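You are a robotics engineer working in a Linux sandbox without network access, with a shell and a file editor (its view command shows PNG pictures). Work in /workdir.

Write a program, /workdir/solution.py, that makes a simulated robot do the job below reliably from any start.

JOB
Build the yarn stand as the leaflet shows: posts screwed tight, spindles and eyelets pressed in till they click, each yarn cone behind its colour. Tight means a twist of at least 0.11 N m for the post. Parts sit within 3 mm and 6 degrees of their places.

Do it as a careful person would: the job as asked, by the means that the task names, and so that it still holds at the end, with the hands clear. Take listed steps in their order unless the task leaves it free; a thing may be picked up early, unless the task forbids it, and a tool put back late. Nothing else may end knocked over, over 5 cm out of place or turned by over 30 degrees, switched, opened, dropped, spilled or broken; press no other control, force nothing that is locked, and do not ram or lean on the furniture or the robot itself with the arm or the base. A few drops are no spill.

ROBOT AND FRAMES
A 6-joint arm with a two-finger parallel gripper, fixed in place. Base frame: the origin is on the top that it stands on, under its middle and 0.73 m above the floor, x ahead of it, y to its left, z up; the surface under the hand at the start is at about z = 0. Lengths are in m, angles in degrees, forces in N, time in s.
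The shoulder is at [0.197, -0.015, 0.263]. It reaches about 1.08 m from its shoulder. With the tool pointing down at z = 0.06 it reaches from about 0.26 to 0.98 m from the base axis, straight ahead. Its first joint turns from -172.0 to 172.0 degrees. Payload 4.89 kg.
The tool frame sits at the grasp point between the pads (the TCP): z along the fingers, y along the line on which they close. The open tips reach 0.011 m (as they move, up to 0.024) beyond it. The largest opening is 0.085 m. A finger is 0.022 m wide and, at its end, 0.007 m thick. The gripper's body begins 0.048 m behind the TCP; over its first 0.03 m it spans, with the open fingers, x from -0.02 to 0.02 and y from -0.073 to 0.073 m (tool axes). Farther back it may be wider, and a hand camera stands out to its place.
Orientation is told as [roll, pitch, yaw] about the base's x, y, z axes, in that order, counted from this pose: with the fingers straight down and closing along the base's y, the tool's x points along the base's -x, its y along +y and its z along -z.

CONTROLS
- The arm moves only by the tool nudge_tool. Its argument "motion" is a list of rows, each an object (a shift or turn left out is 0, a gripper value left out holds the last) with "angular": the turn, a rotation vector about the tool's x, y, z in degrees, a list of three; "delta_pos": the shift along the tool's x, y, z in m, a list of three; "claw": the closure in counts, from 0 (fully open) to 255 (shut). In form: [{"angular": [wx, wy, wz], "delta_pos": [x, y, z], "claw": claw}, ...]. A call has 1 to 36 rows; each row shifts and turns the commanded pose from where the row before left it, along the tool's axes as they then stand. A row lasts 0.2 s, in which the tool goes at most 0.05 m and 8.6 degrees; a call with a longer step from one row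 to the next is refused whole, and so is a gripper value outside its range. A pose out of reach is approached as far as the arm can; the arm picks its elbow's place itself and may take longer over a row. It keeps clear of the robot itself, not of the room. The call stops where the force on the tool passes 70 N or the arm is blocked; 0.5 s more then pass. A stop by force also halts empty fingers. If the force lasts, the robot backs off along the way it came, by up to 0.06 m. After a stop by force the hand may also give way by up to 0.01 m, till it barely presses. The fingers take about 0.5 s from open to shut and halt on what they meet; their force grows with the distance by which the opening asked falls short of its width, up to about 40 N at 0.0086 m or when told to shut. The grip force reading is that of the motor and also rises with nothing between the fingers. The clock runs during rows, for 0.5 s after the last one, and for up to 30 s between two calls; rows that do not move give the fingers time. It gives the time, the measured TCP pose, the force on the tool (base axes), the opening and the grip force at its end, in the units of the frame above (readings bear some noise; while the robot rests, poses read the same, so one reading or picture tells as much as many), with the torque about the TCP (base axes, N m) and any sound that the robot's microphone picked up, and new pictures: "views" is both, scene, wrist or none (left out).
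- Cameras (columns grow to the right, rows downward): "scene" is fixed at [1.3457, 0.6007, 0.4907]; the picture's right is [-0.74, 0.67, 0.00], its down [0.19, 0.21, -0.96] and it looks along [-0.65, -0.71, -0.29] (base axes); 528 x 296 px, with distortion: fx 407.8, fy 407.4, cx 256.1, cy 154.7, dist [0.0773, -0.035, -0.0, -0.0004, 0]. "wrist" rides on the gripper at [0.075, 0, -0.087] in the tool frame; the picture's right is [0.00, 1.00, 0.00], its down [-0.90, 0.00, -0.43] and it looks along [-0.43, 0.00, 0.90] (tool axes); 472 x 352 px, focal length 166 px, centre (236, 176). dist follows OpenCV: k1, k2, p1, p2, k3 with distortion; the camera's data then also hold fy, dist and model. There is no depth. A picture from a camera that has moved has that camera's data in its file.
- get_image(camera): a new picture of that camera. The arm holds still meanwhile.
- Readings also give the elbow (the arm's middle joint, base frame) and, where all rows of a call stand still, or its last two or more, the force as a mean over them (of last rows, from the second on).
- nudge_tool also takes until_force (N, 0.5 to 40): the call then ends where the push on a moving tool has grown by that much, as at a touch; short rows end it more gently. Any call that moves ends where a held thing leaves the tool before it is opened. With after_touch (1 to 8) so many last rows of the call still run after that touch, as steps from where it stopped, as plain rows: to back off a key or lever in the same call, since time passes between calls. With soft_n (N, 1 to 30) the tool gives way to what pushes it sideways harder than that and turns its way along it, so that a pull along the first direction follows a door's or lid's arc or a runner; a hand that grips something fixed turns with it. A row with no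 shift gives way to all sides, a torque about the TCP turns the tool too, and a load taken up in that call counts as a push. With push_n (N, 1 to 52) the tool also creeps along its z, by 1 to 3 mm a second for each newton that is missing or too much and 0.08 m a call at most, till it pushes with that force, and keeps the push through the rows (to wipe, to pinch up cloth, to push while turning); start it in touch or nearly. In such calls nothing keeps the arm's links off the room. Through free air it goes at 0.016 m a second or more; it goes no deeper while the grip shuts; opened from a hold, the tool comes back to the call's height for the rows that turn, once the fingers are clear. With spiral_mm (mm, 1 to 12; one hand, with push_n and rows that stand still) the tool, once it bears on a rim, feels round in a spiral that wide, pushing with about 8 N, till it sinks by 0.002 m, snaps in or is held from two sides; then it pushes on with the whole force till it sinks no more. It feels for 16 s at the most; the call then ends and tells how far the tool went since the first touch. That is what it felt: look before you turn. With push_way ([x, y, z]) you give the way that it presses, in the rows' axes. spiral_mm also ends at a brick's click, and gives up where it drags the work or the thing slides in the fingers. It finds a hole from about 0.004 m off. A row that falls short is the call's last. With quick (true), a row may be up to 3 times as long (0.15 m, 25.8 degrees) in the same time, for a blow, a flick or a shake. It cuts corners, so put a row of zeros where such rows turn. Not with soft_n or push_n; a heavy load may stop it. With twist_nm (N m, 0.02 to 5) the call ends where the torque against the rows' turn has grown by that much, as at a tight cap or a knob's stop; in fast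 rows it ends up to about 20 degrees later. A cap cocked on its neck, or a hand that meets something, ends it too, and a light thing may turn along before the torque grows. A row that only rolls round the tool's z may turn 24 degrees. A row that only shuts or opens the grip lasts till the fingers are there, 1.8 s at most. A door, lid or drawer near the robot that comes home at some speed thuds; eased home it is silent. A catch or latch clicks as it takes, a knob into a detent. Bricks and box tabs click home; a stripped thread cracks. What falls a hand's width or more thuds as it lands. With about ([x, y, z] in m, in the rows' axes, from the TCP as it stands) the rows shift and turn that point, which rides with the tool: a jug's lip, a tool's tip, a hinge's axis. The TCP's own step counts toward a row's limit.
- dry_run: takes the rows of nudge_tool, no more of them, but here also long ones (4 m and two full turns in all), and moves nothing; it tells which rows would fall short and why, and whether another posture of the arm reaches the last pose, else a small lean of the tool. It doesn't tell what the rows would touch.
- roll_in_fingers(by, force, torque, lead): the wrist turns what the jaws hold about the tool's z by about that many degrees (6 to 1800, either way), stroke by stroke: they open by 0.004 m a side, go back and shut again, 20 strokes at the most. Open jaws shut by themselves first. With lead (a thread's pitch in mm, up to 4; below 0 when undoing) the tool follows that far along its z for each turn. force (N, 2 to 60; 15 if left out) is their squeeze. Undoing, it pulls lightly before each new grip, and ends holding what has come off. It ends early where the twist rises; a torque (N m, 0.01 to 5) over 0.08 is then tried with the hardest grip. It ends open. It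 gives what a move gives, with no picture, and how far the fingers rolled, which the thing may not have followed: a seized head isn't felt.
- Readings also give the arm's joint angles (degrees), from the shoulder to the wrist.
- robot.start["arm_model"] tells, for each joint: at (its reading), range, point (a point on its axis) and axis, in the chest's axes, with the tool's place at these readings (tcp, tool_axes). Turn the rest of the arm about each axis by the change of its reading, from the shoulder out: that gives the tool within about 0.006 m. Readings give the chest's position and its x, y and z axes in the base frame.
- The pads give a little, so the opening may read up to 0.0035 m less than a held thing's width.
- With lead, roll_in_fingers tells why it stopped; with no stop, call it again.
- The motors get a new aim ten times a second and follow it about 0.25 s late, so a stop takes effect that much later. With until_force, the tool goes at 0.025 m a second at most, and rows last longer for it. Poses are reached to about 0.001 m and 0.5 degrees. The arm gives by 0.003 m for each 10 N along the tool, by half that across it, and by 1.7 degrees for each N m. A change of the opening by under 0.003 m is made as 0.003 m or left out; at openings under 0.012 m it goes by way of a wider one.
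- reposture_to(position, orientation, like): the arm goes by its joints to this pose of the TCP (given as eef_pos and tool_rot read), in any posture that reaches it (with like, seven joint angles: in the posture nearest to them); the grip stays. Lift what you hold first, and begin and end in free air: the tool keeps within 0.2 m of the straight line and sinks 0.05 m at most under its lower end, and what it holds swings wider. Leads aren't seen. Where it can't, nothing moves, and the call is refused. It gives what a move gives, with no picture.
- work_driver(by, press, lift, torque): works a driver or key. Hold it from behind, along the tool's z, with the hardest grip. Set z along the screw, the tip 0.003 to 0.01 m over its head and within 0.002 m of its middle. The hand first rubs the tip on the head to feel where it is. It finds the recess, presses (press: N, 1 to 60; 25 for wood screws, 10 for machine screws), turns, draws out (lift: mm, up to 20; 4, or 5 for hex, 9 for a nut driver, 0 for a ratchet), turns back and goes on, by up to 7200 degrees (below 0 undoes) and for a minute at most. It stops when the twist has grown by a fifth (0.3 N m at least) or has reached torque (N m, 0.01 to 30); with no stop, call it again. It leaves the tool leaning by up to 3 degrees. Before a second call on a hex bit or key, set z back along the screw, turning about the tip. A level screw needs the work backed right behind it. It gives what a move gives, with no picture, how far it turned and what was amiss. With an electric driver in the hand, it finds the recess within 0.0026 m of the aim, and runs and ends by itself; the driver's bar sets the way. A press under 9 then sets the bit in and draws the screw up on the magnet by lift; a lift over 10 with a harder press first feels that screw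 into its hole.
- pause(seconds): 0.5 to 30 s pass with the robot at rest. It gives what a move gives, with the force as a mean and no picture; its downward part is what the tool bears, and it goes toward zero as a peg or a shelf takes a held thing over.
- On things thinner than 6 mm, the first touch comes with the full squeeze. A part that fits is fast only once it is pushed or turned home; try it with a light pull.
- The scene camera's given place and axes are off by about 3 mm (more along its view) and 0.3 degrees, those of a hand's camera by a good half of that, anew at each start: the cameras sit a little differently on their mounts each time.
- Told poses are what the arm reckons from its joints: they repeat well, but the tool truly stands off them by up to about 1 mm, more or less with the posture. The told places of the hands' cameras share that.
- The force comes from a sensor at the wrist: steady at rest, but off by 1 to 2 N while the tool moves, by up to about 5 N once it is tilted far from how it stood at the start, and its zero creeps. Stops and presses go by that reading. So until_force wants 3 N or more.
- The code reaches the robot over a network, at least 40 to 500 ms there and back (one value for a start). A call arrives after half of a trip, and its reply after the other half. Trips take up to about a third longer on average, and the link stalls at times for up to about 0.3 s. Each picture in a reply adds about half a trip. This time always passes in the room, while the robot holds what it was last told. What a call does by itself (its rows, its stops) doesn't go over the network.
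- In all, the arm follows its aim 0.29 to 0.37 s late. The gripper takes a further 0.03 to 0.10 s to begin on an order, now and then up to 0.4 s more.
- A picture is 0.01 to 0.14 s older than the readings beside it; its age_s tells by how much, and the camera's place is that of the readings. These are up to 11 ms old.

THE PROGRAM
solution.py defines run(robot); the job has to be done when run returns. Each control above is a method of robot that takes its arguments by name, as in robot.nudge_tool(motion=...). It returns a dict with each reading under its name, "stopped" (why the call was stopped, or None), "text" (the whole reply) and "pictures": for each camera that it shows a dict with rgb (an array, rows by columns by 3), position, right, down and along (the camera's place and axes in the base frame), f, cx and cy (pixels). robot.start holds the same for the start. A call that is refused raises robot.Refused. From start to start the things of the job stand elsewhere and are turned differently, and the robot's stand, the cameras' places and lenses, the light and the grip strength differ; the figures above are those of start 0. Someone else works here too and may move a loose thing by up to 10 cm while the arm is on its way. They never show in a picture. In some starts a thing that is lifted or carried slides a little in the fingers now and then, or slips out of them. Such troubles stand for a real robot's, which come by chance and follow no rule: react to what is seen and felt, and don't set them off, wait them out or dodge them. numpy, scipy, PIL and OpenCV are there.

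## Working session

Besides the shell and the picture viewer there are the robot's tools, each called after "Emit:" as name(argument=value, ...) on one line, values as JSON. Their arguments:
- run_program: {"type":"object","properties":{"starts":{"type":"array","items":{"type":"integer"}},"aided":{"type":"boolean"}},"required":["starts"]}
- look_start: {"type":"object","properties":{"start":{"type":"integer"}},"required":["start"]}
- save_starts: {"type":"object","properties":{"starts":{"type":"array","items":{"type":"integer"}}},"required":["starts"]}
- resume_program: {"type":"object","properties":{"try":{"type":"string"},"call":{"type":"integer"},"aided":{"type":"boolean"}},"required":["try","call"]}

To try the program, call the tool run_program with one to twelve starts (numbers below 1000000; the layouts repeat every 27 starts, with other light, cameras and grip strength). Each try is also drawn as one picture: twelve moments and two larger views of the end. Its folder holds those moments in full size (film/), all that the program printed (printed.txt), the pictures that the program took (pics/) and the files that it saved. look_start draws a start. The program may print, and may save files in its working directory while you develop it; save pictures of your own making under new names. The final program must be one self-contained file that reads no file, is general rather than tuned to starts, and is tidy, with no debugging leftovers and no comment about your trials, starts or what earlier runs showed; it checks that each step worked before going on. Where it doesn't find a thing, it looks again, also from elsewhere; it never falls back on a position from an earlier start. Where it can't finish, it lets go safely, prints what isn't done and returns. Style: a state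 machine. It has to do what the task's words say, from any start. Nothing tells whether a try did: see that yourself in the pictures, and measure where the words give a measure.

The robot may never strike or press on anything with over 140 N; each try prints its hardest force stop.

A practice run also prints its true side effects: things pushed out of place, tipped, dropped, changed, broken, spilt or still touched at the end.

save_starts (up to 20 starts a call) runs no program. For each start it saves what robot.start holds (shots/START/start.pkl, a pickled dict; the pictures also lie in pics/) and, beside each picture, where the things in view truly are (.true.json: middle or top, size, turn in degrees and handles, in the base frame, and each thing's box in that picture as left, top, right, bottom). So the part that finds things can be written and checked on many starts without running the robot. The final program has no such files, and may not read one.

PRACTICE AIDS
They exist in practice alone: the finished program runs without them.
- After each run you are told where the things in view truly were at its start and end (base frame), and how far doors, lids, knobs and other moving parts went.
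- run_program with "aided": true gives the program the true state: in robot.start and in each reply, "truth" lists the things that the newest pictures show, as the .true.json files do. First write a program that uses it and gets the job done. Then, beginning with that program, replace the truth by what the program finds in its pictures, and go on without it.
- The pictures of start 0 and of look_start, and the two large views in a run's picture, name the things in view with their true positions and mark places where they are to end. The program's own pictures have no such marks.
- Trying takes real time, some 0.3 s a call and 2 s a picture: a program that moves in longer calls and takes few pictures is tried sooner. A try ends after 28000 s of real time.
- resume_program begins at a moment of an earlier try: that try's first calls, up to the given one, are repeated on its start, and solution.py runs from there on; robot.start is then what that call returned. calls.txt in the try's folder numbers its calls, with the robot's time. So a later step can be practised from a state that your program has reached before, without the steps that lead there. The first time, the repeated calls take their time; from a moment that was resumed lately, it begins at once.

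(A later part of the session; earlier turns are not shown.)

View /workdir/dev/v.png

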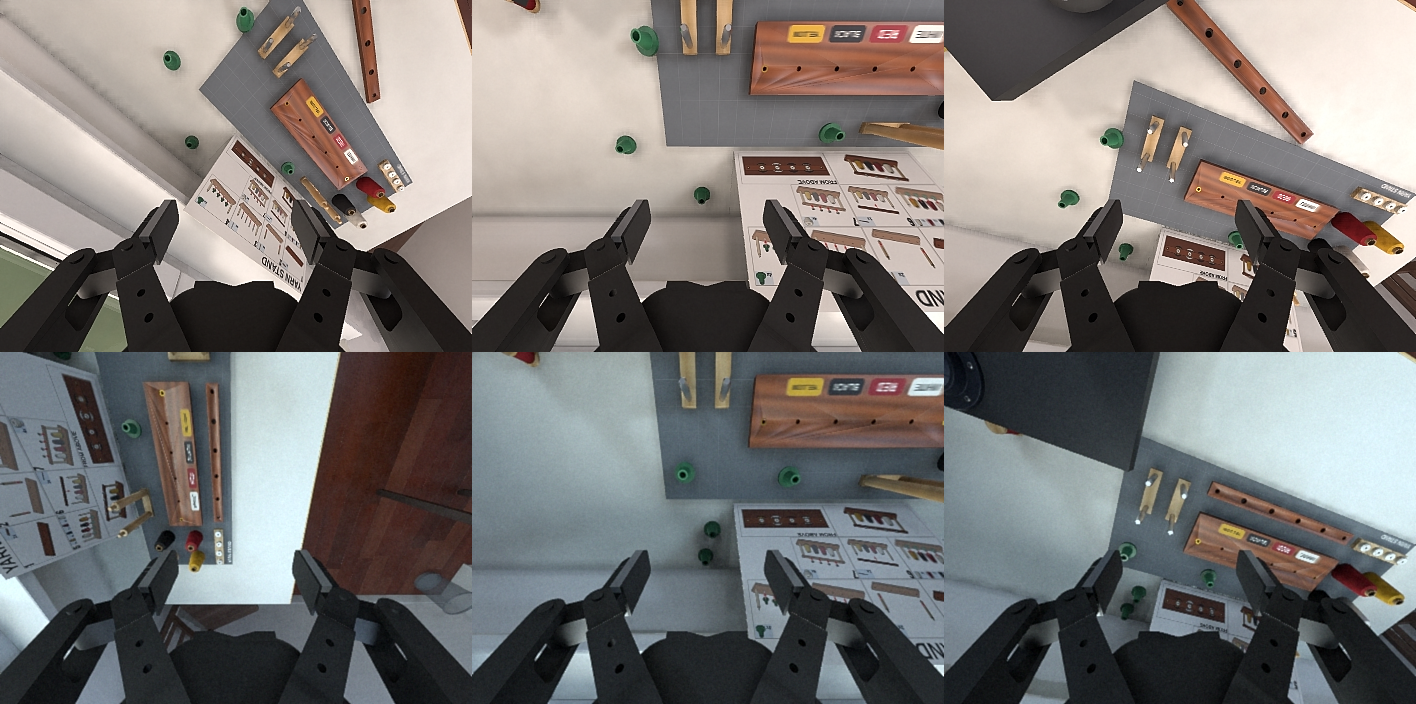

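```bash
cd /workdir; ls; wc -l dev/src/*.py
```

```text
dev
pics
runs
shots
solution.py
start0
  131 dev/src/a_geometry.py
  169 dev/src/b_shapes.py
  212 dev/src/c_vision.py
  175 dev/src/d_search.py
  171 dev/src/e_arm.py
  350 dev/src/f_plan.py
  222 dev/src/g_bench.py
  551 dev/src/h_job.py
   74 dev/src/z_debug.py
 2055 total
```

```bash
cd /workdir; cat dev/src/a_geometry.py dev/src/b_shapes.py
```

```text
"""Builds the yarn stand: posts, spindles, cone holders, yarn cones, guide bar, eyelets.

Every part is found with the hand camera by fitting a model of its shape to the edges in the
pictures. A state machine takes the parts through find, grasp, carry, fit and check, in the
order of the leaflet. Lengths are in m, angles in degrees, forces in N.
"""
import heapq
import pickle  # DBG
from dataclasses import dataclass
from enum import Enum, auto
from functools import cached_property, lru_cache
from itertools import product

import cv2
import numpy as np
from scipy.spatial.distance import cdist
from scipy.spatial.transform import Rotation

X, Y, Z = np.eye(3)


# ---------------------------------------------------------------- geometry

def unit(v):
    v = np.asarray(v, float)
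    return v / np.maximum(np.linalg.norm(v, axis=-1, keepdims=True), 1e-12)


def turn(axis, degrees):
    return Rotation.from_rotvec(np.asarray(axis, float) * degrees, degrees=True).as_matrix()


def swing(a, b):
    """The least rotation that takes direction a to direction b."""
    axis = np.cross(a, b)
    if np.linalg.norm(axis) < 1e-9:
        axis = np.cross(a, [0.6, 0.8, 0.1])
    return turn(unit(axis), angle(a, b))


def angle(a, b):
    return float(np.degrees(np.arccos(np.clip(unit(a) @ unit(b), -1, 1))))


def wrap(degrees):
    return (degrees + 180) % 360 - 180


def ramp(x, zero, one):
    return np.clip((x - zero) / (one - zero), 0, 1)


class Pose:
    """A rigid placement; calling it maps points from its own frame to the outer one."""

    def __init__(self, p=(0, 0, 0), R=np.eye(3)):
        self.p, self.R = np.array(p, float), np.array(R, float)

    def __call__(self, points):
        return np.asarray(points, float) @ self.R.T + self.p

    def __matmul__(self, other):
        return Pose(self(other.p), self.R @ other.R)

    @property
    def axis(self):
        return self.R[:, 2]

    def inverse(self):
        return Pose(-self.p @ self.R, self.R.T)

    def local(self, points):
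        return (np.asarray(points, float) - self.p) @ self.R

    def shifted(self, shift):
        return Pose(self.p + shift, self.R)

    def stepped(self, step):
        """Shifted by step[:3] and turned by step[3:] (radians), both along its own axes."""
        return self @ Pose(step[:3], Rotation.from_rotvec(step[3:]).as_matrix())

    def step_to(self, other):
        return np.r_[self.local(other.p), Rotation.from_matrix(self.R.T @ other.R).as_rotvec()]


def distance_between(a, b):
    """How far apart two poses of the hand are, with a turn counted by how far it moves the hand's sides."""
    step = a.step_to(b)
    return np.linalg.norm(step[:3]) + 0.1 * np.linalg.norm(step[3:])


def box_distance(points, low, high):
    """Signed distance of points from an axis-aligned box."""
    d = np.maximum(np.asarray(low) - points, points - np.asarray(high))
    return np.linalg.norm(np.maximum(d, 0), axis=-1) + np.minimum(d.max(axis=-1), 0)


def box_blocks(points, eye, low, high):
    """Which points an axis-aligned box hides from the eye."""
    way = eye - points
    way = np.where(np.abs(way) < 1e-9, 1e-9, way)
    a, b = (np.asarray(low) - points) / way, (np.asarray(high) - points) / way
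    enter, leave = np.minimum(a, b).max(axis=-1), np.maximum(a, b).min(axis=-1)
    return (enter < leave) & (leave > 0.004) & (enter < 1)


def circle(centre, radius, count):
    """Points and tangents of a level circle."""
    t = (np.arange(count) + 0.5) * 2 * np.pi / count
    out = np.stack([np.cos(t), np.sin(t), 0 * t], axis=1)
    return np.asarray(centre) + radius * out, np.cross(Z, out)


def line(a, b, spacing):
    """Points and tangents of a straight edge."""
    a, b = np.asarray(a, float), np.asarray(b, float)
    count = max(2, int(round(np.linalg.norm(b - a) / spacing)))
    t = (np.arange(count)[:, None] + 0.5) / count
    return a + t * (b - a), np.tile(unit(b - a), (count, 1))


def rectangle(low, high, z, spacing, corner=0.0):
    (x0, y0), (x1, y1) = low[:2], high[:2]
    return ([line((x0 + corner, y, z), (x1 - corner, y, z), spacing) for y in (y0, y1)]
            + [line((x, y0 + corner, z), (x, y1 - corner, z), spacing) for x in (x0, x1)])


def joined(pieces):
    return tuple(np.concatenate(column) for column in zip(*pieces))


# ---------------------------------------------------------------- the parts of the kit

class Round:
    """A solid of revolution about z, with its foot at the origin."""

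    def __init__(self, name, outline, rims):
        self.name = name
        self.radii, self.heights = np.array(outline, float).T
        self.radius, self.height = self.radii.max(), self.heights[-1]
        self.middle = self.height / 2 * Z
        self.rims = joined([circle((0, 0, h), r, int(np.clip(r * 2600, 12, 40))) for r, h in rims])
        levels = np.unique(np.r_[self.heights, np.arange(0, self.height, 0.012)])
        self.skin = np.concatenate([circle((0, 0, h), self.radius_at(h), 8)[0] for h in levels])

    def radius_at(self, h):
        return np.interp(h, self.heights, self.radii)

    def distance(self, points):
        h = points[..., 2]
        side = np.hypot(points[..., 0], points[..., 1]) - self.radius_at(h)
        end = np.maximum(-h, h - self.height)
        outside = np.hypot(np.maximum(side, 0), np.maximum(end, 0))
        return outside + np.minimum(np.maximum(side, end), 0)

    def blocks(self, points, eye):
        way = unit(eye - points)
        nearest = np.sum((Z * self.height / 2 - points) * way, axis=1)
        reach = self.height / 2 + self.radius
        along = np.maximum(nearest[:, None] + np.linspace(-reach, reach, 48), 0.002)
        samples = points[:, None] + along[..., None] * way[:, None]
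        return self.distance(samples).min(axis=1) < -0.0004

    def edges(self, eye):
        """Points and tangents of the rims and of the outline that show from the eye."""
        pieces = [self.rims]
        away, bearing = np.hypot(eye[0], eye[1]), np.arctan2(eye[1], eye[0])
        for r0, r1, h0, h1 in zip(self.radii, self.radii[1:], self.heights, self.heights[1:]):
            cosine = (r0 + (r1 - r0) / max(h1 - h0, 1e-6) * (eye[2] - h0)) / max(away, 1e-6)
            if h1 - h0 < 0.005 or abs(cosine) > 0.95:
                continue
            for side in (bearing + np.arccos(cosine), bearing - np.arccos(cosine)):
                out = np.array([np.cos(side), np.sin(side), 0])
                spacing = max(0.003, self.height / 28)
                pieces.append(line(r0 * out + h0 * Z, r1 * out + h1 * Z, spacing))
        points, tangents = joined(pieces)
        shows = ~self.blocks(points, eye)
        return points[shows], tangents[shows]


class Box:
    """A block between two corners."""

    def __init__(self, low, high):
        self.low, self.high = np.array(low), np.array(high)

    def distance(self, points):
        return box_distance(points, self.low, self.high)

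    def blocks(self, points, eye):
        return box_blocks(points, eye, self.low + 0.0005, self.high - 0.0005)


class Board(Box):
    """A flat box with marks on its top face, which lies at z = 0."""

    def __init__(self, name, low, high, marks=(), spacing=0.012):
        super().__init__(low, high)
        self.name, self.height, self.middle = name, self.high[2] - self.low[2], (self.low + self.high) / 2
        self.top = joined(rectangle(low, high, 0, spacing) + list(marks))
        self.bottom = joined(rectangle(low, high, low[2], 1.5 * spacing))
        self.skin = np.concatenate([joined(rectangle(low, high, z, 0.007))[0] for z in (low[2], 0)])

    def edges(self, eye):
        shows = ~self.blocks(self.bottom[0], eye)
        return joined([self.top, (self.bottom[0][shows], self.bottom[1][shows])])


def resting(shape, R, place):
    """The pose of a shape in that attitude on a level top, with its middle over the place."""
    lowest = (shape.skin @ R.T)[:, 2].min()
    return Pose(place - (R @ shape.middle) * [1, 1, 0] - lowest * Z, R)


POST_PLACES = (0.168, -0.168)                   # along the base and the bar, from their middle
CONE_PLACES = (0.105, 0.035, -0.035, -0.105)
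LABEL_OFFSET = 0.050                            # from the row of holes to the colour labels
EYELET_PIN = 0.0088                             # the length of an eyelet under its head
MAT_TOP, RACK_TOP, BASE_TOP = 0.008, 0.020, 0.030

BASE = Board(
    'base', (-0.1905, -0.043, -0.022), (0.1905, 0.067, 0),
    [circle((u, 0, 0), 0.004, 12) for u in CONE_PLACES]
    + [circle((u, 0, 0), 0.003, 10) for u in POST_PLACES]
    + [side for u in CONE_PLACES for side in rectangle(
        (u - 0.0305, LABEL_OFFSET - 0.012), (u + 0.0305, LABEL_OFFSET + 0.012), 0, 0.004, 0.003)],
    spacing=0.02)
BAR = Board(
    'guide bar', (-0.185, -0.015, -0.014), (0.185, 0.015, 0),
    [circle((u, 0, 0), 0.0063, 18) for u in CONE_PLACES]
    + [circle((u, 0, 0), 0.005, 14) for u in POST_PLACES], spacing=0.008)
POST = Round(
    'post', [(0.003, 0), (0.003, 0.0085), (0.0102, 0.0086), (0.0101, 0.1485), (0.0048, 0.1486),
             (0.0048, 0.1655), (0.0035, 0.1668)],
    [(0.0102, 0.0086), (0.010, 0.1483), (0.0048, 0.1488), (0.0035, 0.1668)])
SPINDLE = Round(
    'spindle', [(0.004, 0), (0.004, 0.0109), (0.0059, 0.011), (0.0059, 0.091), (0.0035, 0.094)],
    [(0.0059, 0.011), (0.0035, 0.094)])
HOLDER = Round(
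    'cone holder', [(0.022, 0), (0.022, 0.008), (0.0133, 0.0081), (0.0099, 0.038)],
    [(0.022, 0.001), (0.022, 0.008), (0.0098, 0.038), (0.0066, 0.038)])
CONE = Round(
    'yarn cone', [(0.0265, 0), (0.0272, 0.0045), (0.0236, 0.0405), (0.0188, 0.077), (0.0101, 0.0771),
                  (0.0094, 0.0847)],
    [(0.0272, 0.0045), (0.0185, 0.077), (0.0094, 0.0847), (0.0078, 0.0847)])
EYELET = Round(
    'eyelet', [(0.006, 0), (0.006, 0.0087), (0.0109, 0.0088), (0.0109, 0.0168), (0.0092, 0.019)],
    [(0.006, 0), (0.0027, 0), (0.0109, 0.0088), (0.0109, 0.0168), (0.0092, 0.019), (0.0028, 0.019)])


# ---------------------------------------------------------------- the hand

FULL_OPENING = 0.0851
DOWN = np.diag([-1.0, 1.0, -1.0])
CAMERA_MOUNT = Pose((0.075, 0, -0.087), np.array([[0, 1, 0], [-0.9026, 0, -0.4305],
                                                  [-0.4305, 0, 0.9026]]).T)


def tip_reach(opening):
    """How far the fingertips lie beyond the TCP."""
    sine = opening / 0.110 - 0.115
    return 0.055 * np.sqrt(1 - sine ** 2) - 0.0305


BODY_BOXES = [((-0.020, -0.040, -0.100), (0.020, 0.040, -0.048)),        # the palm
              ((-0.030, -0.030, -0.130), (0.030, 0.030, -0.098)),
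              ((-0.038, -0.016, -0.130), (0.038, 0.016, -0.098)),
              ((-0.052, -0.018, -0.116), (-0.028, 0.018, -0.079)),
              ((0.030, -0.012, -0.126), (0.075, 0.012, -0.100)),        # the camera and its bracket
              ((0.068, -0.030, -0.116), (0.101, 0.030, -0.080))]


def finger_boxes(opening):
    """Boxes in the tool frame that cover the fingers and their links, the tips first."""
    tip, inner = tip_reach(opening), opening / 2
    boxes = []
    for half, near, far, z0, z1 in ((0.011, inner, inner + 0.008, tip - 0.020, tip),
                                    (0.011, inner, inner + 0.013, tip - 0.040, tip - 0.020),
                                    (0.008, inner + 0.002, inner + 0.043, -0.055, tip - 0.040),
                                    (0.019, inner + 0.002, inner + 0.016, -0.055, tip - 0.049),
                                    (0.019, 0.010, 0.068 + 0.06 * opening, -0.095, -0.045)):
        boxes += [((-half, near, z0), (half, far, z1)), ((-half, -far, z0), (half, -near, z1))]
    return boxes


def lattice(low, high, spacing=np.inf):
    """Points all through a box, its corners among them."""
    steps = [np.linspace(a, b, int((b - a) / spacing) + 2) for a, b in zip(low, high)]
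    return np.array(np.meshgrid(*steps)).reshape(3, -1).T


def centred(grip, height):
    """A part's pose in the tool's frame, after the fingers have closed on it at that height."""
    hinge = grip @ Pose(height * Z)
    across = Y * np.sign(hinge.R[1, 1])
    axis = unit(hinge.axis * [1, 0, 1])
    hinge = Pose(hinge.p * [1, 0, 1], np.array([np.cross(across, axis), across, axis]).T)
    return hinge @ Pose(-height * Z)
```

```bash
cd /workdir; cat dev/src/c_vision.py
```

```text
# ---------------------------------------------------------------- pictures

OPPONENT = np.array([[0.33, 0.34, 0.33], [1.1, -1.1, 0], [0.45, 0.45, -0.9]], np.float32)


class Camera:
    """The hand camera, and how it truly sits against the place that is told for it."""

    def __init__(self):
        self.error = Pose()
        self.gains = None

    def balance(self, rgb):
        """Takes the colour cast out, as judged from the bright, plain parts of the first view."""
        if self.gains is None:
            pixels = rgb.reshape(-1, 3).astype(np.float32)
            top, low = pixels.max(axis=1), pixels.min(axis=1)
            plain = pixels[(low > 90) & (top < 245) & (top < 1.3 * low)]
            grey = np.median(plain / plain.mean(axis=1, keepdims=True), axis=0) if len(plain) else 1
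            self.gains = np.float32(1 / grey)
        return rgb.astype(np.float32) * self.gains


class View:
    """One picture of the hand camera."""

    def __init__(self, picture, opening, camera):
        self.camera, self.opening = camera, opening
        axes = np.array([picture['right'], picture['down'], picture['along']], float).T
        self.told = Pose(picture['position'], Rotation.from_matrix(axes).as_matrix())
        self.tool = self.told @ CAMERA_MOUNT.inverse()
        self.focal, self.centre = picture['f'], np.array([picture['cx'], picture['cy']]) - 0.5
        self.rgb = camera.balance(picture['rgb'])
        self.size = np.array(self.rgb.shape[1::-1])
        self.contrast = cv2.GaussianBlur(self.rgb, (0, 0), 0.6) @ OPPONENT.T
        self.free = self.free_of_hand()

    @property
    def pose(self):
        return self.told @ self.camera.error

    def project(self, points, pose=None):
        q = (pose or self.pose).local(points)
        return self.focal * q[..., :2] / np.maximum(q[..., 2:], 1e-3) + self.centre

    def free_of_hand(self):
        mask = np.ones(self.rgb.shape[:2], np.uint8)
        eye = CAMERA_MOUNT @ self.camera.error
        for box in BODY_BOXES[:1] + finger_boxes(self.opening):
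            corners = np.round(self.project(lattice(*box), eye)).astype(np.int32)
            cv2.fillConvexPoly(mask, cv2.convexHull(corners), 0)
        mask[[0, 1, -2, -1], :] = mask[:, [0, 1, -2, -1]] = 0
        return cv2.erode(mask, np.ones((3, 3), np.uint8)).astype(np.float32)

    @staticmethod
    def sample(image, pixels):
        """Values of an image at pixels of any array shape; zero outside."""
        flat = np.clip(pixels.reshape(-1, 2), -9, 9999).astype(np.float32)
        rows = np.pad(flat, ((0, 1024 - len(flat) % 1024), (0, 0))).reshape(-1, 1024, 2)
        values = cv2.remap(image, rows, None, cv2.INTER_LINEAR)
        depth = image.shape[2:]
        return values.reshape((-1,) + depth)[:len(flat)].reshape(pixels.shape[:-1] + depth)

    def sees(self, points):
        return self.sample(self.free, self.project(points)) > 0.5

    @cached_property
    def colours(self):
        return colour_classes(cv2.GaussianBlur(self.rgb, (0, 0), 0.6))

    @cached_property
    def gradients(self):
        """The products xx, xy and yy of the relative contrast gradient at each pixel."""
        level = cv2.GaussianBlur(self.contrast[..., 0], (0, 0), 2)[..., None] + 40
        gy, gx = (2 * g / level for g in np.gradient(self.contrast, axis=(0, 1)))
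        products = np.stack([(gx * gx).sum(-1), (gx * gy).sum(-1), (gy * gy).sum(-1)], axis=-1)
        return cv2.GaussianBlur(products, (0, 0), 0.6)

    def edge_strength(self, points, tangents):
        """How clearly an edge runs through each point along its tangent, and whether it is seen."""
        pixels = self.project(points)
        tx, ty = np.moveaxis(unit(self.project(points + 1e-3 * tangents) - pixels), -1, 0)
        xx, xy, yy = np.moveaxis(self.sample(self.gradients, pixels), -1, 0)
        along = np.maximum(xx * tx * tx + 2 * xy * tx * ty + yy * ty * ty, 0)
        across = np.maximum(xx + yy - along, 0)
        seen = self.sample(self.free, pixels)
        return seen * ramp(np.sqrt(across) - np.sqrt(along), 0.01, 0.16), seen


def colour_classes(rgb):
    """For each pixel, how much it looks like the kit's materials, from 0 to 1."""
    r, g, b = np.moveaxis(np.log(rgb + 6), -1, 0)
    warm, deep = r - g, g - b
    return {
        'green': ramp(warm, -0.12, -0.30) * ramp(deep, -0.02, 0.06),
        'wood': ramp(warm, 0.16, 0.28) * ramp(warm, 1.05, 0.85) * ramp(deep - warm, 0.2, 0.0)
        * ramp(deep, -0.04, 0.06),
        'tan': ramp(warm, 0.01, 0.06) * ramp(deep - warm, -0.03, 0.03) * ramp(deep, 0.05, 0.12)
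        * ramp(deep, 0.85, 0.62),
        'white': ramp(np.hypot(warm, deep), 0.26, 0.14) * ramp(rgb.mean(axis=-1), 70, 120),
    }


def yarn_colour(views, points):
    """The name of the colour that the views show at these points."""
    pixels = np.concatenate([v.sample(v.rgb, v.project(points))[v.sees(points)] for v in views])
    if not len(pixels):
        return ''
    r, g, b = np.median(pixels, axis=0) + 6
    if max(r / g, g / b) > 1.5:
        return 'red' if r / g > g / b else 'yellow'
    return 'white' if g > 92 else 'black'


def colour_of(views, shape, pose):
    """The colour of a yarn cone; other parts have none that matters."""
    return yarn_colour(views, pose(circle(0.077 * Z, 0.0145, 12)[0])) if shape is CONE else ''


# ---------------------------------------------------------------- fitting shapes to edges

class EdgeMatch:
    """The edges that a view shows near those of a shape at a pose."""

    def __init__(self, view, shape, pose, others, reach):
        self.view = view
        eye = view.pose.p
        self.points, tangents = shape.edges(pose.local(eye))
        world = pose(self.points)
        shows = view.sees(world)
        for other, other_pose in others:
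            shows[shows] = ~other.blocks(other_pose.local(world[shows]), other_pose.local(eye))
        self.points, world = self.points[shows], world[shows]
        pixels = view.project(world)
        along = unit(view.project(world + 1e-4 * tangents[shows] @ pose.R.T) - pixels)
        self.normals = along[:, ::-1] * [1, -1]

        offsets = np.arange(-reach - 1, reach + 1.01, 0.5)
        across = pixels[:, None] + offsets[:, None] * self.normals[:, None]
        profile = sum(view.sample(view.contrast, across + s * along[:, None]) for s in (-1, 0, 1)) / 3
        level = profile[..., 0].mean(axis=1, keepdims=True) + 40
        slope = np.linalg.norm(profile[:, 2:] - profile[:, :-2], axis=-1) / level
        offsets = offsets[1:-1]
        left, middle, right = slope[:, :-2], slope[:, 1:-1], slope[:, 2:]
        peaks = np.where((middle >= left) & (middle > right), np.sqrt(middle), 0)
        best = np.argmax(peaks * np.exp(-0.5 * (offsets[1:-1] / (0.8 * reach)) ** 2), axis=1)
        pick = np.arange(len(best)), best
        bend = np.minimum(left[pick] - 2 * middle[pick] + right[pick], -1e-6)
        self.offsets = offsets[best + 1] + np.clip(0.25 * (left[pick] - right[pick]) / bend, -0.3, 0.3)
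        self.weights = ramp(peaks[pick] ** 2, 0.015, 0.07)
        self.targets = pixels + self.offsets[:, None] * self.normals

    def misses(self, pose, camera_error=None):
        """Distances in pixels between the shape's edges at that pose and the matched ones."""
        eye = self.view.told @ (camera_error or self.view.camera.error)
        return np.sum((self.view.project(pose(self.points), eye) - self.targets) * self.normals, axis=1)


def robust_step(misses, weights, start, spread, scale):
    """Minimises the robust sum of misses(x) with a Gaussian prior of that spread about zero."""
    x = np.array(start, float)
    free = np.flatnonzero(spread > 0)
    probe = 1e-5 * np.eye(len(x))[free]
    error = misses(x)
    slopes = np.stack([(misses(x + d) - error) / 1e-5 for d in probe], axis=1) * spread[free]
    change = np.zeros(len(free))
    for _ in range(5):
        w = weights * np.maximum(1 - ((error + slopes @ change) / scale) ** 2, 0) ** 2
        change = np.linalg.solve(slopes.T @ (w[:, None] * slopes) + np.eye(len(free)),
                                 -slopes.T @ (w * error) - x[free] / spread[free])
    x[free] += change * spread[free]
    return x


def agreement(matches):
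    """The share of the visible model edges that lie on an edge in the pictures."""
    hits = np.concatenate([m.weights * ramp(np.abs(m.offsets), 1.2, 0.4) for m in matches])
    return float(hits.sum() / (len(hits) + 8))


def fit(views, shape, prior, spread, others=(), reaches=(4, 3, 2, 1.5, 1.5), pivot=0.0, start=None):
    """Moves a shape onto the edges in the views. Gives its pose and the agreement, 0 to 1.

    spread tells how far it may be from the prior: along its x, y, z, and about them in degrees,
    turning about the point at the height pivot. others are shapes and poses that may hide it.
    """
    spread = np.r_[spread[:3], np.radians(spread[3:])]
    hinge, back = prior @ Pose(pivot * Z), Pose(-pivot * Z)
    x = np.zeros(6) if start is None else np.r_[start[:3], np.radians(start[3:])]
    for reach in reaches:
        matches = [EdgeMatch(v, shape, hinge.stepped(x) @ back, others, reach) for v in views]
        x = robust_step(lambda y: np.concatenate([m.misses(hinge.stepped(y) @ back) for m in matches]),
                        np.concatenate([m.weights for m in matches]), x, spread, 0.9 * reach)
    pose = hinge.stepped(x) @ back
    return pose, agreement([EdgeMatch(v, shape, pose, others, 1.5) for v in views])


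def calibrate(camera, views, base):
    """Finds the camera's mounting error together with the base's pose, from views all round it."""
    spread = np.r_[[0.003] * 3, np.radians([0.3] * 3), 0.01, 0.01, 0.0005, np.radians([0.1, 0.1, 3])]
    x = np.r_[Pose().step_to(camera.error), np.zeros(6)]
    for reach in (5, 4, 3, 2, 1.5, 1.5, 1.2):
        matches = [EdgeMatch(v, BASE, base.stepped(x[6:]), (), reach) for v in views]
        x = robust_step(
            lambda y: np.concatenate([m.misses(base.stepped(y[6:]), Pose().stepped(y[:6]))
                                      for m in matches]),
            np.concatenate([m.weights for m in matches]), x, spread, 0.9 * reach)
        camera.error = Pose().stepped(x[:6])
    base = base.stepped(x[6:])
    return base, agreement([EdgeMatch(v, BASE, base, (), 1.5) for v in views])
```

```bash
cd /workdir; cat dev/src/d_search.py dev/src/e_arm.py
```

```text
# ---------------------------------------------------------------- searching the pictures

def level_grid(centre, half, cell):
    steps = np.arange(-half, half, cell)
    x, y = np.meshgrid(centre[0] + steps, centre[1] + steps)
    return np.stack([x, y, np.zeros_like(x)], axis=-1)


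def from_above(views, colour, grid, z):
    """A colour class as it lies on a level plane, averaged over the views, and where it is seen."""
    total = count = 0
    for view in views:
        pixels = view.project(grid + z * Z)
        seen = view.sample(view.free, pixels)
        total, count = total + seen * view.sample(view.colours[colour], pixels), count + seen
    return total / np.maximum(count, 1e-3), count > 0.5


def find_boards(views, shape, z, centre, half, taken=None):
    """Rough level poses at which a wooden board of this shape shows, the likeliest first."""
    cell = 0.004
    grid = level_grid(centre, half, cell)
    wood, seen = from_above(views, 'wood', grid, z)
    if taken is not None:
        wood *= BASE.distance(taken.local(grid + taken.p[2] * Z)) > 0.004
    wood = np.float32(np.where(seen, wood, 0.25))
    patch = level_grid((cell / 2, cell / 2), 55.5 * cell, cell) - [cell / 2, cell / 2, 0]
    patch -= patch[55, 55]
    best, heading = np.full(wood.shape, -1.0), np.zeros(wood.shape)
    for yaw in np.arange(0, 360 if shape is BASE else 180, 2.0):
        local = patch @ turn(Z, yaw)
        off = shape.distance(local - Z * shape.height / 2)
        inside, around = off < 0, (off > 0.006) & (off < 0.024)
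        labels = (np.abs(local[..., 1] - LABEL_OFFSET) < 0.011) & (np.abs(local[..., 0]) < 0.135)
        kernel = inside / inside.sum() - around / around.sum()
        if shape is BASE:
            kernel = kernel - 0.5 * labels / labels.sum()
        score = cv2.filter2D(wood, -1, np.float32(kernel), borderType=cv2.BORDER_CONSTANT)
        heading[score > best] = yaw
        best = np.maximum(best, score)
    return [Pose(grid[i] + z * Z, turn(Z, heading[i])) for i in summits(best, 0.35, 15, 3)]


def summits(score, least, apart, count):
    """Indices of the highest peaks of a score map."""
    score, found = score.copy(), []
    while len(found) < count and score.max() > least:
        i, j = np.unravel_index(np.argmax(score), score.shape)
        found.append((i, j))
        score[max(i - apart, 0):i + apart + 1, max(j - apart, 0):j + apart + 1] = least
    return found


def colour_share(views, colour, points):
    """How much the points (in the last but one axis) look like a colour class, over all views."""
    total = count = 0
    for view in views:
        pixels = view.project(points)
        seen = view.sample(view.free, pixels)
        total = total + (seen * view.sample(view.colours[colour], pixels)).sum(axis=-1)
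        count = count + seen.sum(axis=-1)
    return total / np.maximum(count, 1)


def outline_score(views, shape, feet):
    """How well the views show the outline of a round shape standing at each of these feet."""
    total, count = np.zeros(len(feet)), np.zeros(len(feet))
    for view in views:
        eye = view.pose.p - feet
        rings = np.round(np.hypot(eye[:, 0], eye[:, 1]) / (0.15 * eye[0, 2]))
        in_sight = view.sees(feet + shape.height / 2 * Z) & (rings < 12)
        for ring in np.unique(rings[in_sight]):
            pick = np.flatnonzero(in_sight & (rings == ring))
            points, tangents = shape.edges(eye[0, 2] * np.array([0.15 * ring + 0.001, 0, 1]))
            every = len(points) // 40 + 1
            toward = unit(eye[pick] * [1, 1, 0])
            axes = np.stack([toward, np.cross(Z, toward), np.tile(Z, (len(pick), 1))], axis=1)
            strength, seen = view.edge_strength(feet[pick, None] + points[::every] @ axes,
                                                tangents[::every] @ axes)
            total[pick] += strength.mean(axis=1)
            count[pick] += seen.mean(axis=1)
    return total / (count + 0.3)


def colour_hint(views, shape, feet):
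    """How well the colours at and round these places suit a standing part of this shape."""
    return np.prod([ramp(colour_share(views, colour, feet[:, None] + points), zero, one)
                    for colour, points, zero, one in CUES[shape]], axis=0)


def find_standing(views, shape, centre, half, others):
    """Poses at which parts of this shape stand, each with its agreement, the likeliest first."""
    cell = 0.002 if shape.radius < 0.015 else 0.003
    grid = level_grid(centre, half, cell) + FOOT_HEIGHT[shape] * Z
    feet = grid.reshape(-1, 3)
    score = colour_hint(views, shape, feet)
    likely = score > max(0.1, np.sort(score)[-min(len(score), 12000)])
    score[~likely] = 0
    if likely.any():
        score[likely] = np.sqrt(score[likely]) * outline_score(views, shape, feet[likely])
    peaks = summits(score.reshape(grid.shape[:2]), 0.12, int(max(0.006, 0.6 * shape.radius) / cell), 20)
    found = [fit_resting(views, shape, Pose(grid[i]), others) for i in peaks]
    found.sort(key=lambda f: -f[1])
    distinct = []
    for pose, quality in found:
        if all(np.linalg.norm(pose.p - other.p) > 1.6 * shape.radius + 0.008 for other, _ in distinct):
            distinct.append((pose, quality))
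    return distinct


def fit_resting(views, shape, pose, others=()):
    """Fits a loose part. The bar and the holders may lie aslant on the edge of the mat."""
    if shape not in ASLANT:
        return fit(views, shape, pose, (0.003, 0.003, 0.0003, 0, 0, 0), others, (4, 3, 2, 1.5))
    spread, pivot, starts = ASLANT[shape]
    best = fit(views, shape, pose, spread, others, pivot=pivot)
    for start in starts:
        if 0.25 < best[1] < 0.75:
            best = max(best, fit(views, shape, pose, spread, others, pivot=pivot, start=start),
                       key=lambda f: f[1])
    if angle(best[0].axis, Z) < 10:
        level = Pose(best[0].p, swing(best[0].axis, Z) @ best[0].R)
        level = fit(views, shape, level, spread[:3] + (0, 0, spread[5]), others, (2, 1.5, 1.5))
        if level[1] > best[1] - 0.04:
            return level
    return best


def fit_in_hand(view, shape, grip, pinch):
    """Fits a held part as it was held, as having slid down, and as having swung in the fingers.

    Gives its pose in the tool's frame, the agreement, and whether it has moved.
    """
    prior, yaw = view.tool @ grip, 0.4 * (shape is BAR)
    fits = [(0, fit([view], shape, prior, (0.0004, 0.0003, 0.0004, 0.15, 0.4, yaw), (), (3, 2, 1.5, 1.5), pinch))]
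    for doubt, spread, pitches, depths in ((0.05, 0.4, (0,), (0, -0.004, -0.008, 0.004)),
                                           (0.10, 12, (0, 5, -5, 12, -12, 24, -24), (-0.001,))):
        fits += [(doubt, fit([view], shape, prior, (0.0004, 0.0003, 0.005, 0.15, spread, yaw), (),
                             (5, 3, 2, 1.5, 1.5), pinch, (0, 0, z, 0, pitch, 0)))
                 for z in depths for pitch in pitches if fits[0][1][1] + doubt < 0.85]
    doubt, (pose, quality) = max(fits, key=lambda f: f[1][1] - f[0])
    print('   in hand', ' '.join('%.2f' % max([f[1][1] for f in fits if f[0] == d], default=0) for d in (0, 0.05, 0.1)), doubt)  # DBG
    return view.tool.inverse() @ pose, quality, doubt > 0


def fit_on_seat(views, shape, seat, entry, others):
    """Fits a part on the axis of its seat, at any height up to where it enters."""
    spread = (0.0008, 0.0008, 0.003, 1, 1, 0.3)
    best = fit(views, shape, seat, spread, others)
    for height in np.arange(0.004, entry, 0.005) if best[1] < 0.6 else ():
        higher = fit(views, shape, seat.shifted(height * Z), spread, others)
        if higher[1] > best[1] + 0.1:
            best = higher
    return best


# For each such shape: the spread of its fit, the pivot, and other steps to start from.
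ASLANT = {
    BAR: ((0.01, 0.004, 0.004, 8, 2, 2), -0.007,
          [(0, 0, 0, 18, 0, 0), (0, 0, 0, -18, 0, 0), (0.012, 0, 0, 0, 0, 0), (-0.012, 0, 0, 0, 0, 0)]),
    HOLDER: ((0.004, 0.004, 0.004, 8, 8, 0), 0.012,
             [(0, 0, 0, *turn(Z, heading) @ (17 * X)) for heading in range(0, 360, 60)]),
}
FOOT_HEIGHT = {POST: 0.0114, SPINDLE: 0.010, HOLDER: 0.004, CONE: 0.0084, EYELET: 0.0102}

# For each shape: a colour, points from its foot, and the shares of it that count as no and as yes.
CUES = {
    POST: [('tan', np.outer([0.03, 0.08, 0.13], Z), 0.4, 0.8)],
    SPINDLE: [('tan', circle(0.01 * Z, 0.010, 4)[0], 0.2, 0.5),
              ('tan', np.outer([0.03, 0.06, 0.09], Z), 0.9, 0.5)],
    HOLDER: [('green', np.outer([0.005, 0.02], Z), 0.3, 0.7)],
    CONE: [('tan', circle(0.085 * Z, 0.009, 4)[0], 0.02, 0.25)],
    EYELET: [('tan', circle(0.01 * Z, 0.015, 4)[0], 0.05, 0.3),
             ('white', circle(0.019 * Z, 0.007, 4)[0], 0.3, 0.7)],
}


# ---------------------------------------------------------------- the arm

SHOULDER = np.array([0.06, 0, 0.263])
UPPER_ARM, FOREARM = 0.425, 0.392
SHORTEST_SPAN, LONGEST_SPAN = 0.15, 0.809       # from the shoulder to the forearm's end
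ROLL_LIMIT = 166                                # of the last joint
GIVE = 0.0003                                   # of the arm along the tool, for each newton


def wrist_frame(tool):
    """The middle of the wrist, the axes of its first two joints, and the end of the forearm."""
    wrist = tool.p - 0.242 * tool.axis
    x, y, _ = wrist - SHOULDER
    first = np.arctan2(y, x) - np.arcsin(min(0.134 / np.hypot(x, y), 1))
    side = np.array([-np.sin(first), np.cos(first), 0])
    out = unit(np.cross(tool.axis, side))
    return wrist, side, out, wrist - 0.1 * out - 0.127 * side


def posture(tool):
    """The first and the last joint angle, and the arm's span, at a tool pose."""
    _, side, out, end = wrist_frame(tool)
    ahead = -tool.R[:, 0]
    last = np.arctan2(np.cross(out, ahead) @ tool.axis, out @ ahead)
    return np.degrees(np.arctan2(-side[0], side[1])), np.degrees(last), np.linalg.norm(end - SHOULDER)


def link_balls(tool):
    """Centres and radii of balls that cover the arm at a tool pose, from the hand to the shoulder."""
    wrist, side, out, end = wrist_frame(tool)
    span, way = np.linalg.norm(end - SHOULDER), unit(end - SHOULDER)
    along = min((UPPER_ARM ** 2 - FOREARM ** 2 + span ** 2) / (2 * span), UPPER_ARM)
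    elbow = SHOULDER + along * way + np.sqrt(UPPER_ARM ** 2 - along ** 2) * np.cross(way, side)
    links = [(tool.p - 0.135 * tool.axis, wrist, 0.040, 6), (wrist - 0.025 * tool.axis, wrist, 0.043, 2),
             (wrist, wrist - 0.125 * out, 0.043, 5), (end + 0.1 * side, end - 0.025 * side, 0.045, 5),
             (end, elbow, 0.045, 10), (elbow - 0.02 * side, elbow + 0.15 * side, 0.07, 4),
             (elbow + 0.13 * side, SHOULDER + 0.15 * side, 0.07, 9)]
    return (np.concatenate([np.linspace(a, b, count) for a, b, _, count in links]),
            np.concatenate([[radius] * count for _, _, radius, count in links]))


def overreach(tool):
    """By how much a pose is too far from the shoulder, or too near to it."""
    span = posture(tool)[2]
    return max(span - LONGEST_SPAN, SHORTEST_SPAN - span, 0)


def reachable(tool):
    return abs(posture(tool)[1]) < ROLL_LIMIT and not overreach(tool)


def within_reach(tool):
    """The pose, moved towards or away from the robot as far as it takes to be reached."""
    outward = unit((tool.p - SHOULDER) * [1, 1, 0])
    for _ in range(80):
        span = posture(tool)[2]
        if SHORTEST_SPAN < span < LONGEST_SPAN:
            break
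        tool = tool.shifted(outward * (0.005 if span <= SHORTEST_SPAN else -0.005))
    return tool


def pointing(position, yaw, axis=-Z):
    return Pose(position, swing(-Z, axis) @ turn(Z, yaw) @ DOWN)


def yaw_of(tool):
    ahead = swing(tool.axis, -Z) @ -tool.R[:, 0]
    return np.degrees(np.arctan2(ahead[1], ahead[0]))


def between(a, b, stride=0.045, twist=8.0):
    """Poses on the way from a to b, turning the way round that the last joint allows."""
    (first_a, last_a, _), (first_b, last_b, _) = posture(a), posture(b)
    spin = wrap(first_b - first_a) - (last_b - last_a)
    spin += wrap(yaw_of(b) - yaw_of(a) - spin)
    count = int(max(np.linalg.norm(b.p - a.p) / stride,
                    (abs(spin) + 1.3 * angle(a.axis, b.axis)) / twist)) + 1
    return [pointing(a.p + t * (b.p - a.p), yaw_of(a) + t * spin, unit(a.axis + t * (b.axis - a.axis)))
            for t in np.arange(1, count + 1) / count]


def rows_through(poses):
    steps = [a.step_to(b) for a, b in zip(poses, poses[1:])]
    return [{'delta_pos': s[:3].round(6).tolist(), 'angular': np.degrees(s[3:]).round(4).tolist()}
            for s in steps]


class Arm:
    """Moves the arm, and keeps its readings and the pose that it is commanded to (the aim)."""

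    def __init__(self, robot):
        self.robot, self.camera, self.clicked = robot, Camera(), False
        self.read(robot.start)
        self.aim = self.pose
        self.shots = 0  # DBG

    def read(self, reply):
        attitude = Rotation.from_euler('xyz', reply['tool_rot'], degrees=True).as_matrix()
        self.pose = Pose(reply['eef_pos'], attitude @ DOWN)
        self.force = np.array(reply.get('mean force', reply['wrist_force']))
        self.torque = np.array(reply['ft_torque'])
        self.opening, self.roll = reply['opening'], reply['joint angles'][-1]
        self.stopped = reply['stopped']
        self.lost_hold = 'left the tool' in (self.stopped or '')
        self.clicked |= any(sound in str(reply.get('heard')) for sound in ('snap', 'click'))
        self.time, self.squeeze = reply['time'], reply['grasp_force']  # DBG
        if reply.get('heard') or (self.stopped and 'asked' not in self.stopped): print('   !', self.time, reply.get('heard'), self.stopped)  # DBG

    def look(self):
        reply = self.robot.get_image(camera='wrist')
        view = View(reply['pictures']['wrist'], self.opening, self.camera)
        self.shots += 1  # DBG
        view.number, view.truth = self.shots, reply.get('truth')  # DBG
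        return view

    def follow(self, poses, opening=None, **options):
        """Runs through the poses, one row each. Tells whether it got to the end."""
        for first in range(0, len(poses), 36):
            part = poses[first:first + 36]
            rows = rows_through([self.aim] + part)
            if opening is not None:
                rows[0]['claw'] = self.claw(opening)
            self.read(self.robot.nudge_tool(motion=rows, **options))
            if self.stopped:
                self.aim = self.pose
                return False
            self.aim = part[-1]
        return True

    def move(self, goal, stride=0.045, **options):
        return self.follow(between(self.aim, goal, stride), **options)

    def feel(self, shift, force, stride=0.005):
        """Shifts the tool until it meets that force. Tells whether it met something."""
        start = self.aim
        if self.move(start.shifted(shift), stride, until_force=force):
            return False
        if 'force on the tool changed' in self.stopped:
            way = unit(shift)
            self.aim = start.shifted(way * ((self.pose.p - start.p) @ way))
        return True

    def ease_aim(self, share=0.3):
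        """In free air: draws the aim towards the measured pose, so that it can't drift away."""
        step = self.aim.step_to(self.pose)
        self.aim = self.pose if np.linalg.norm(step[:3]) > 0.004 else self.aim.stepped(share * step)

    def rest(self):
        self.read(self.robot.pause(seconds=0.5))

    def grip(self, opening):
        self.read(self.robot.nudge_tool(motion=[{'claw': self.claw(opening)}]))

    @staticmethod
    def claw(opening):
        return int(np.clip(round(255 * (1 - opening / FULL_OPENING)), 0, 255))

    def can_follow(self, route):
        """Tells whether the arm could run through these poses, as far as its own build goes."""
        every = len(route) // 30 + 1
        poses = [self.aim] + route[every - 1:-1:every] + route[-1:]
        try:
            reply = self.robot.dry_run(motion=rows_through(poses))
        except self.robot.Refused as refusal:
            print('   dry run refused', refusal)  # DBG
            return True
        if reply.get('would fall short'): print('   dry run', reply['text'][:300])  # DBG
        return not reply.get('would fall short')
```

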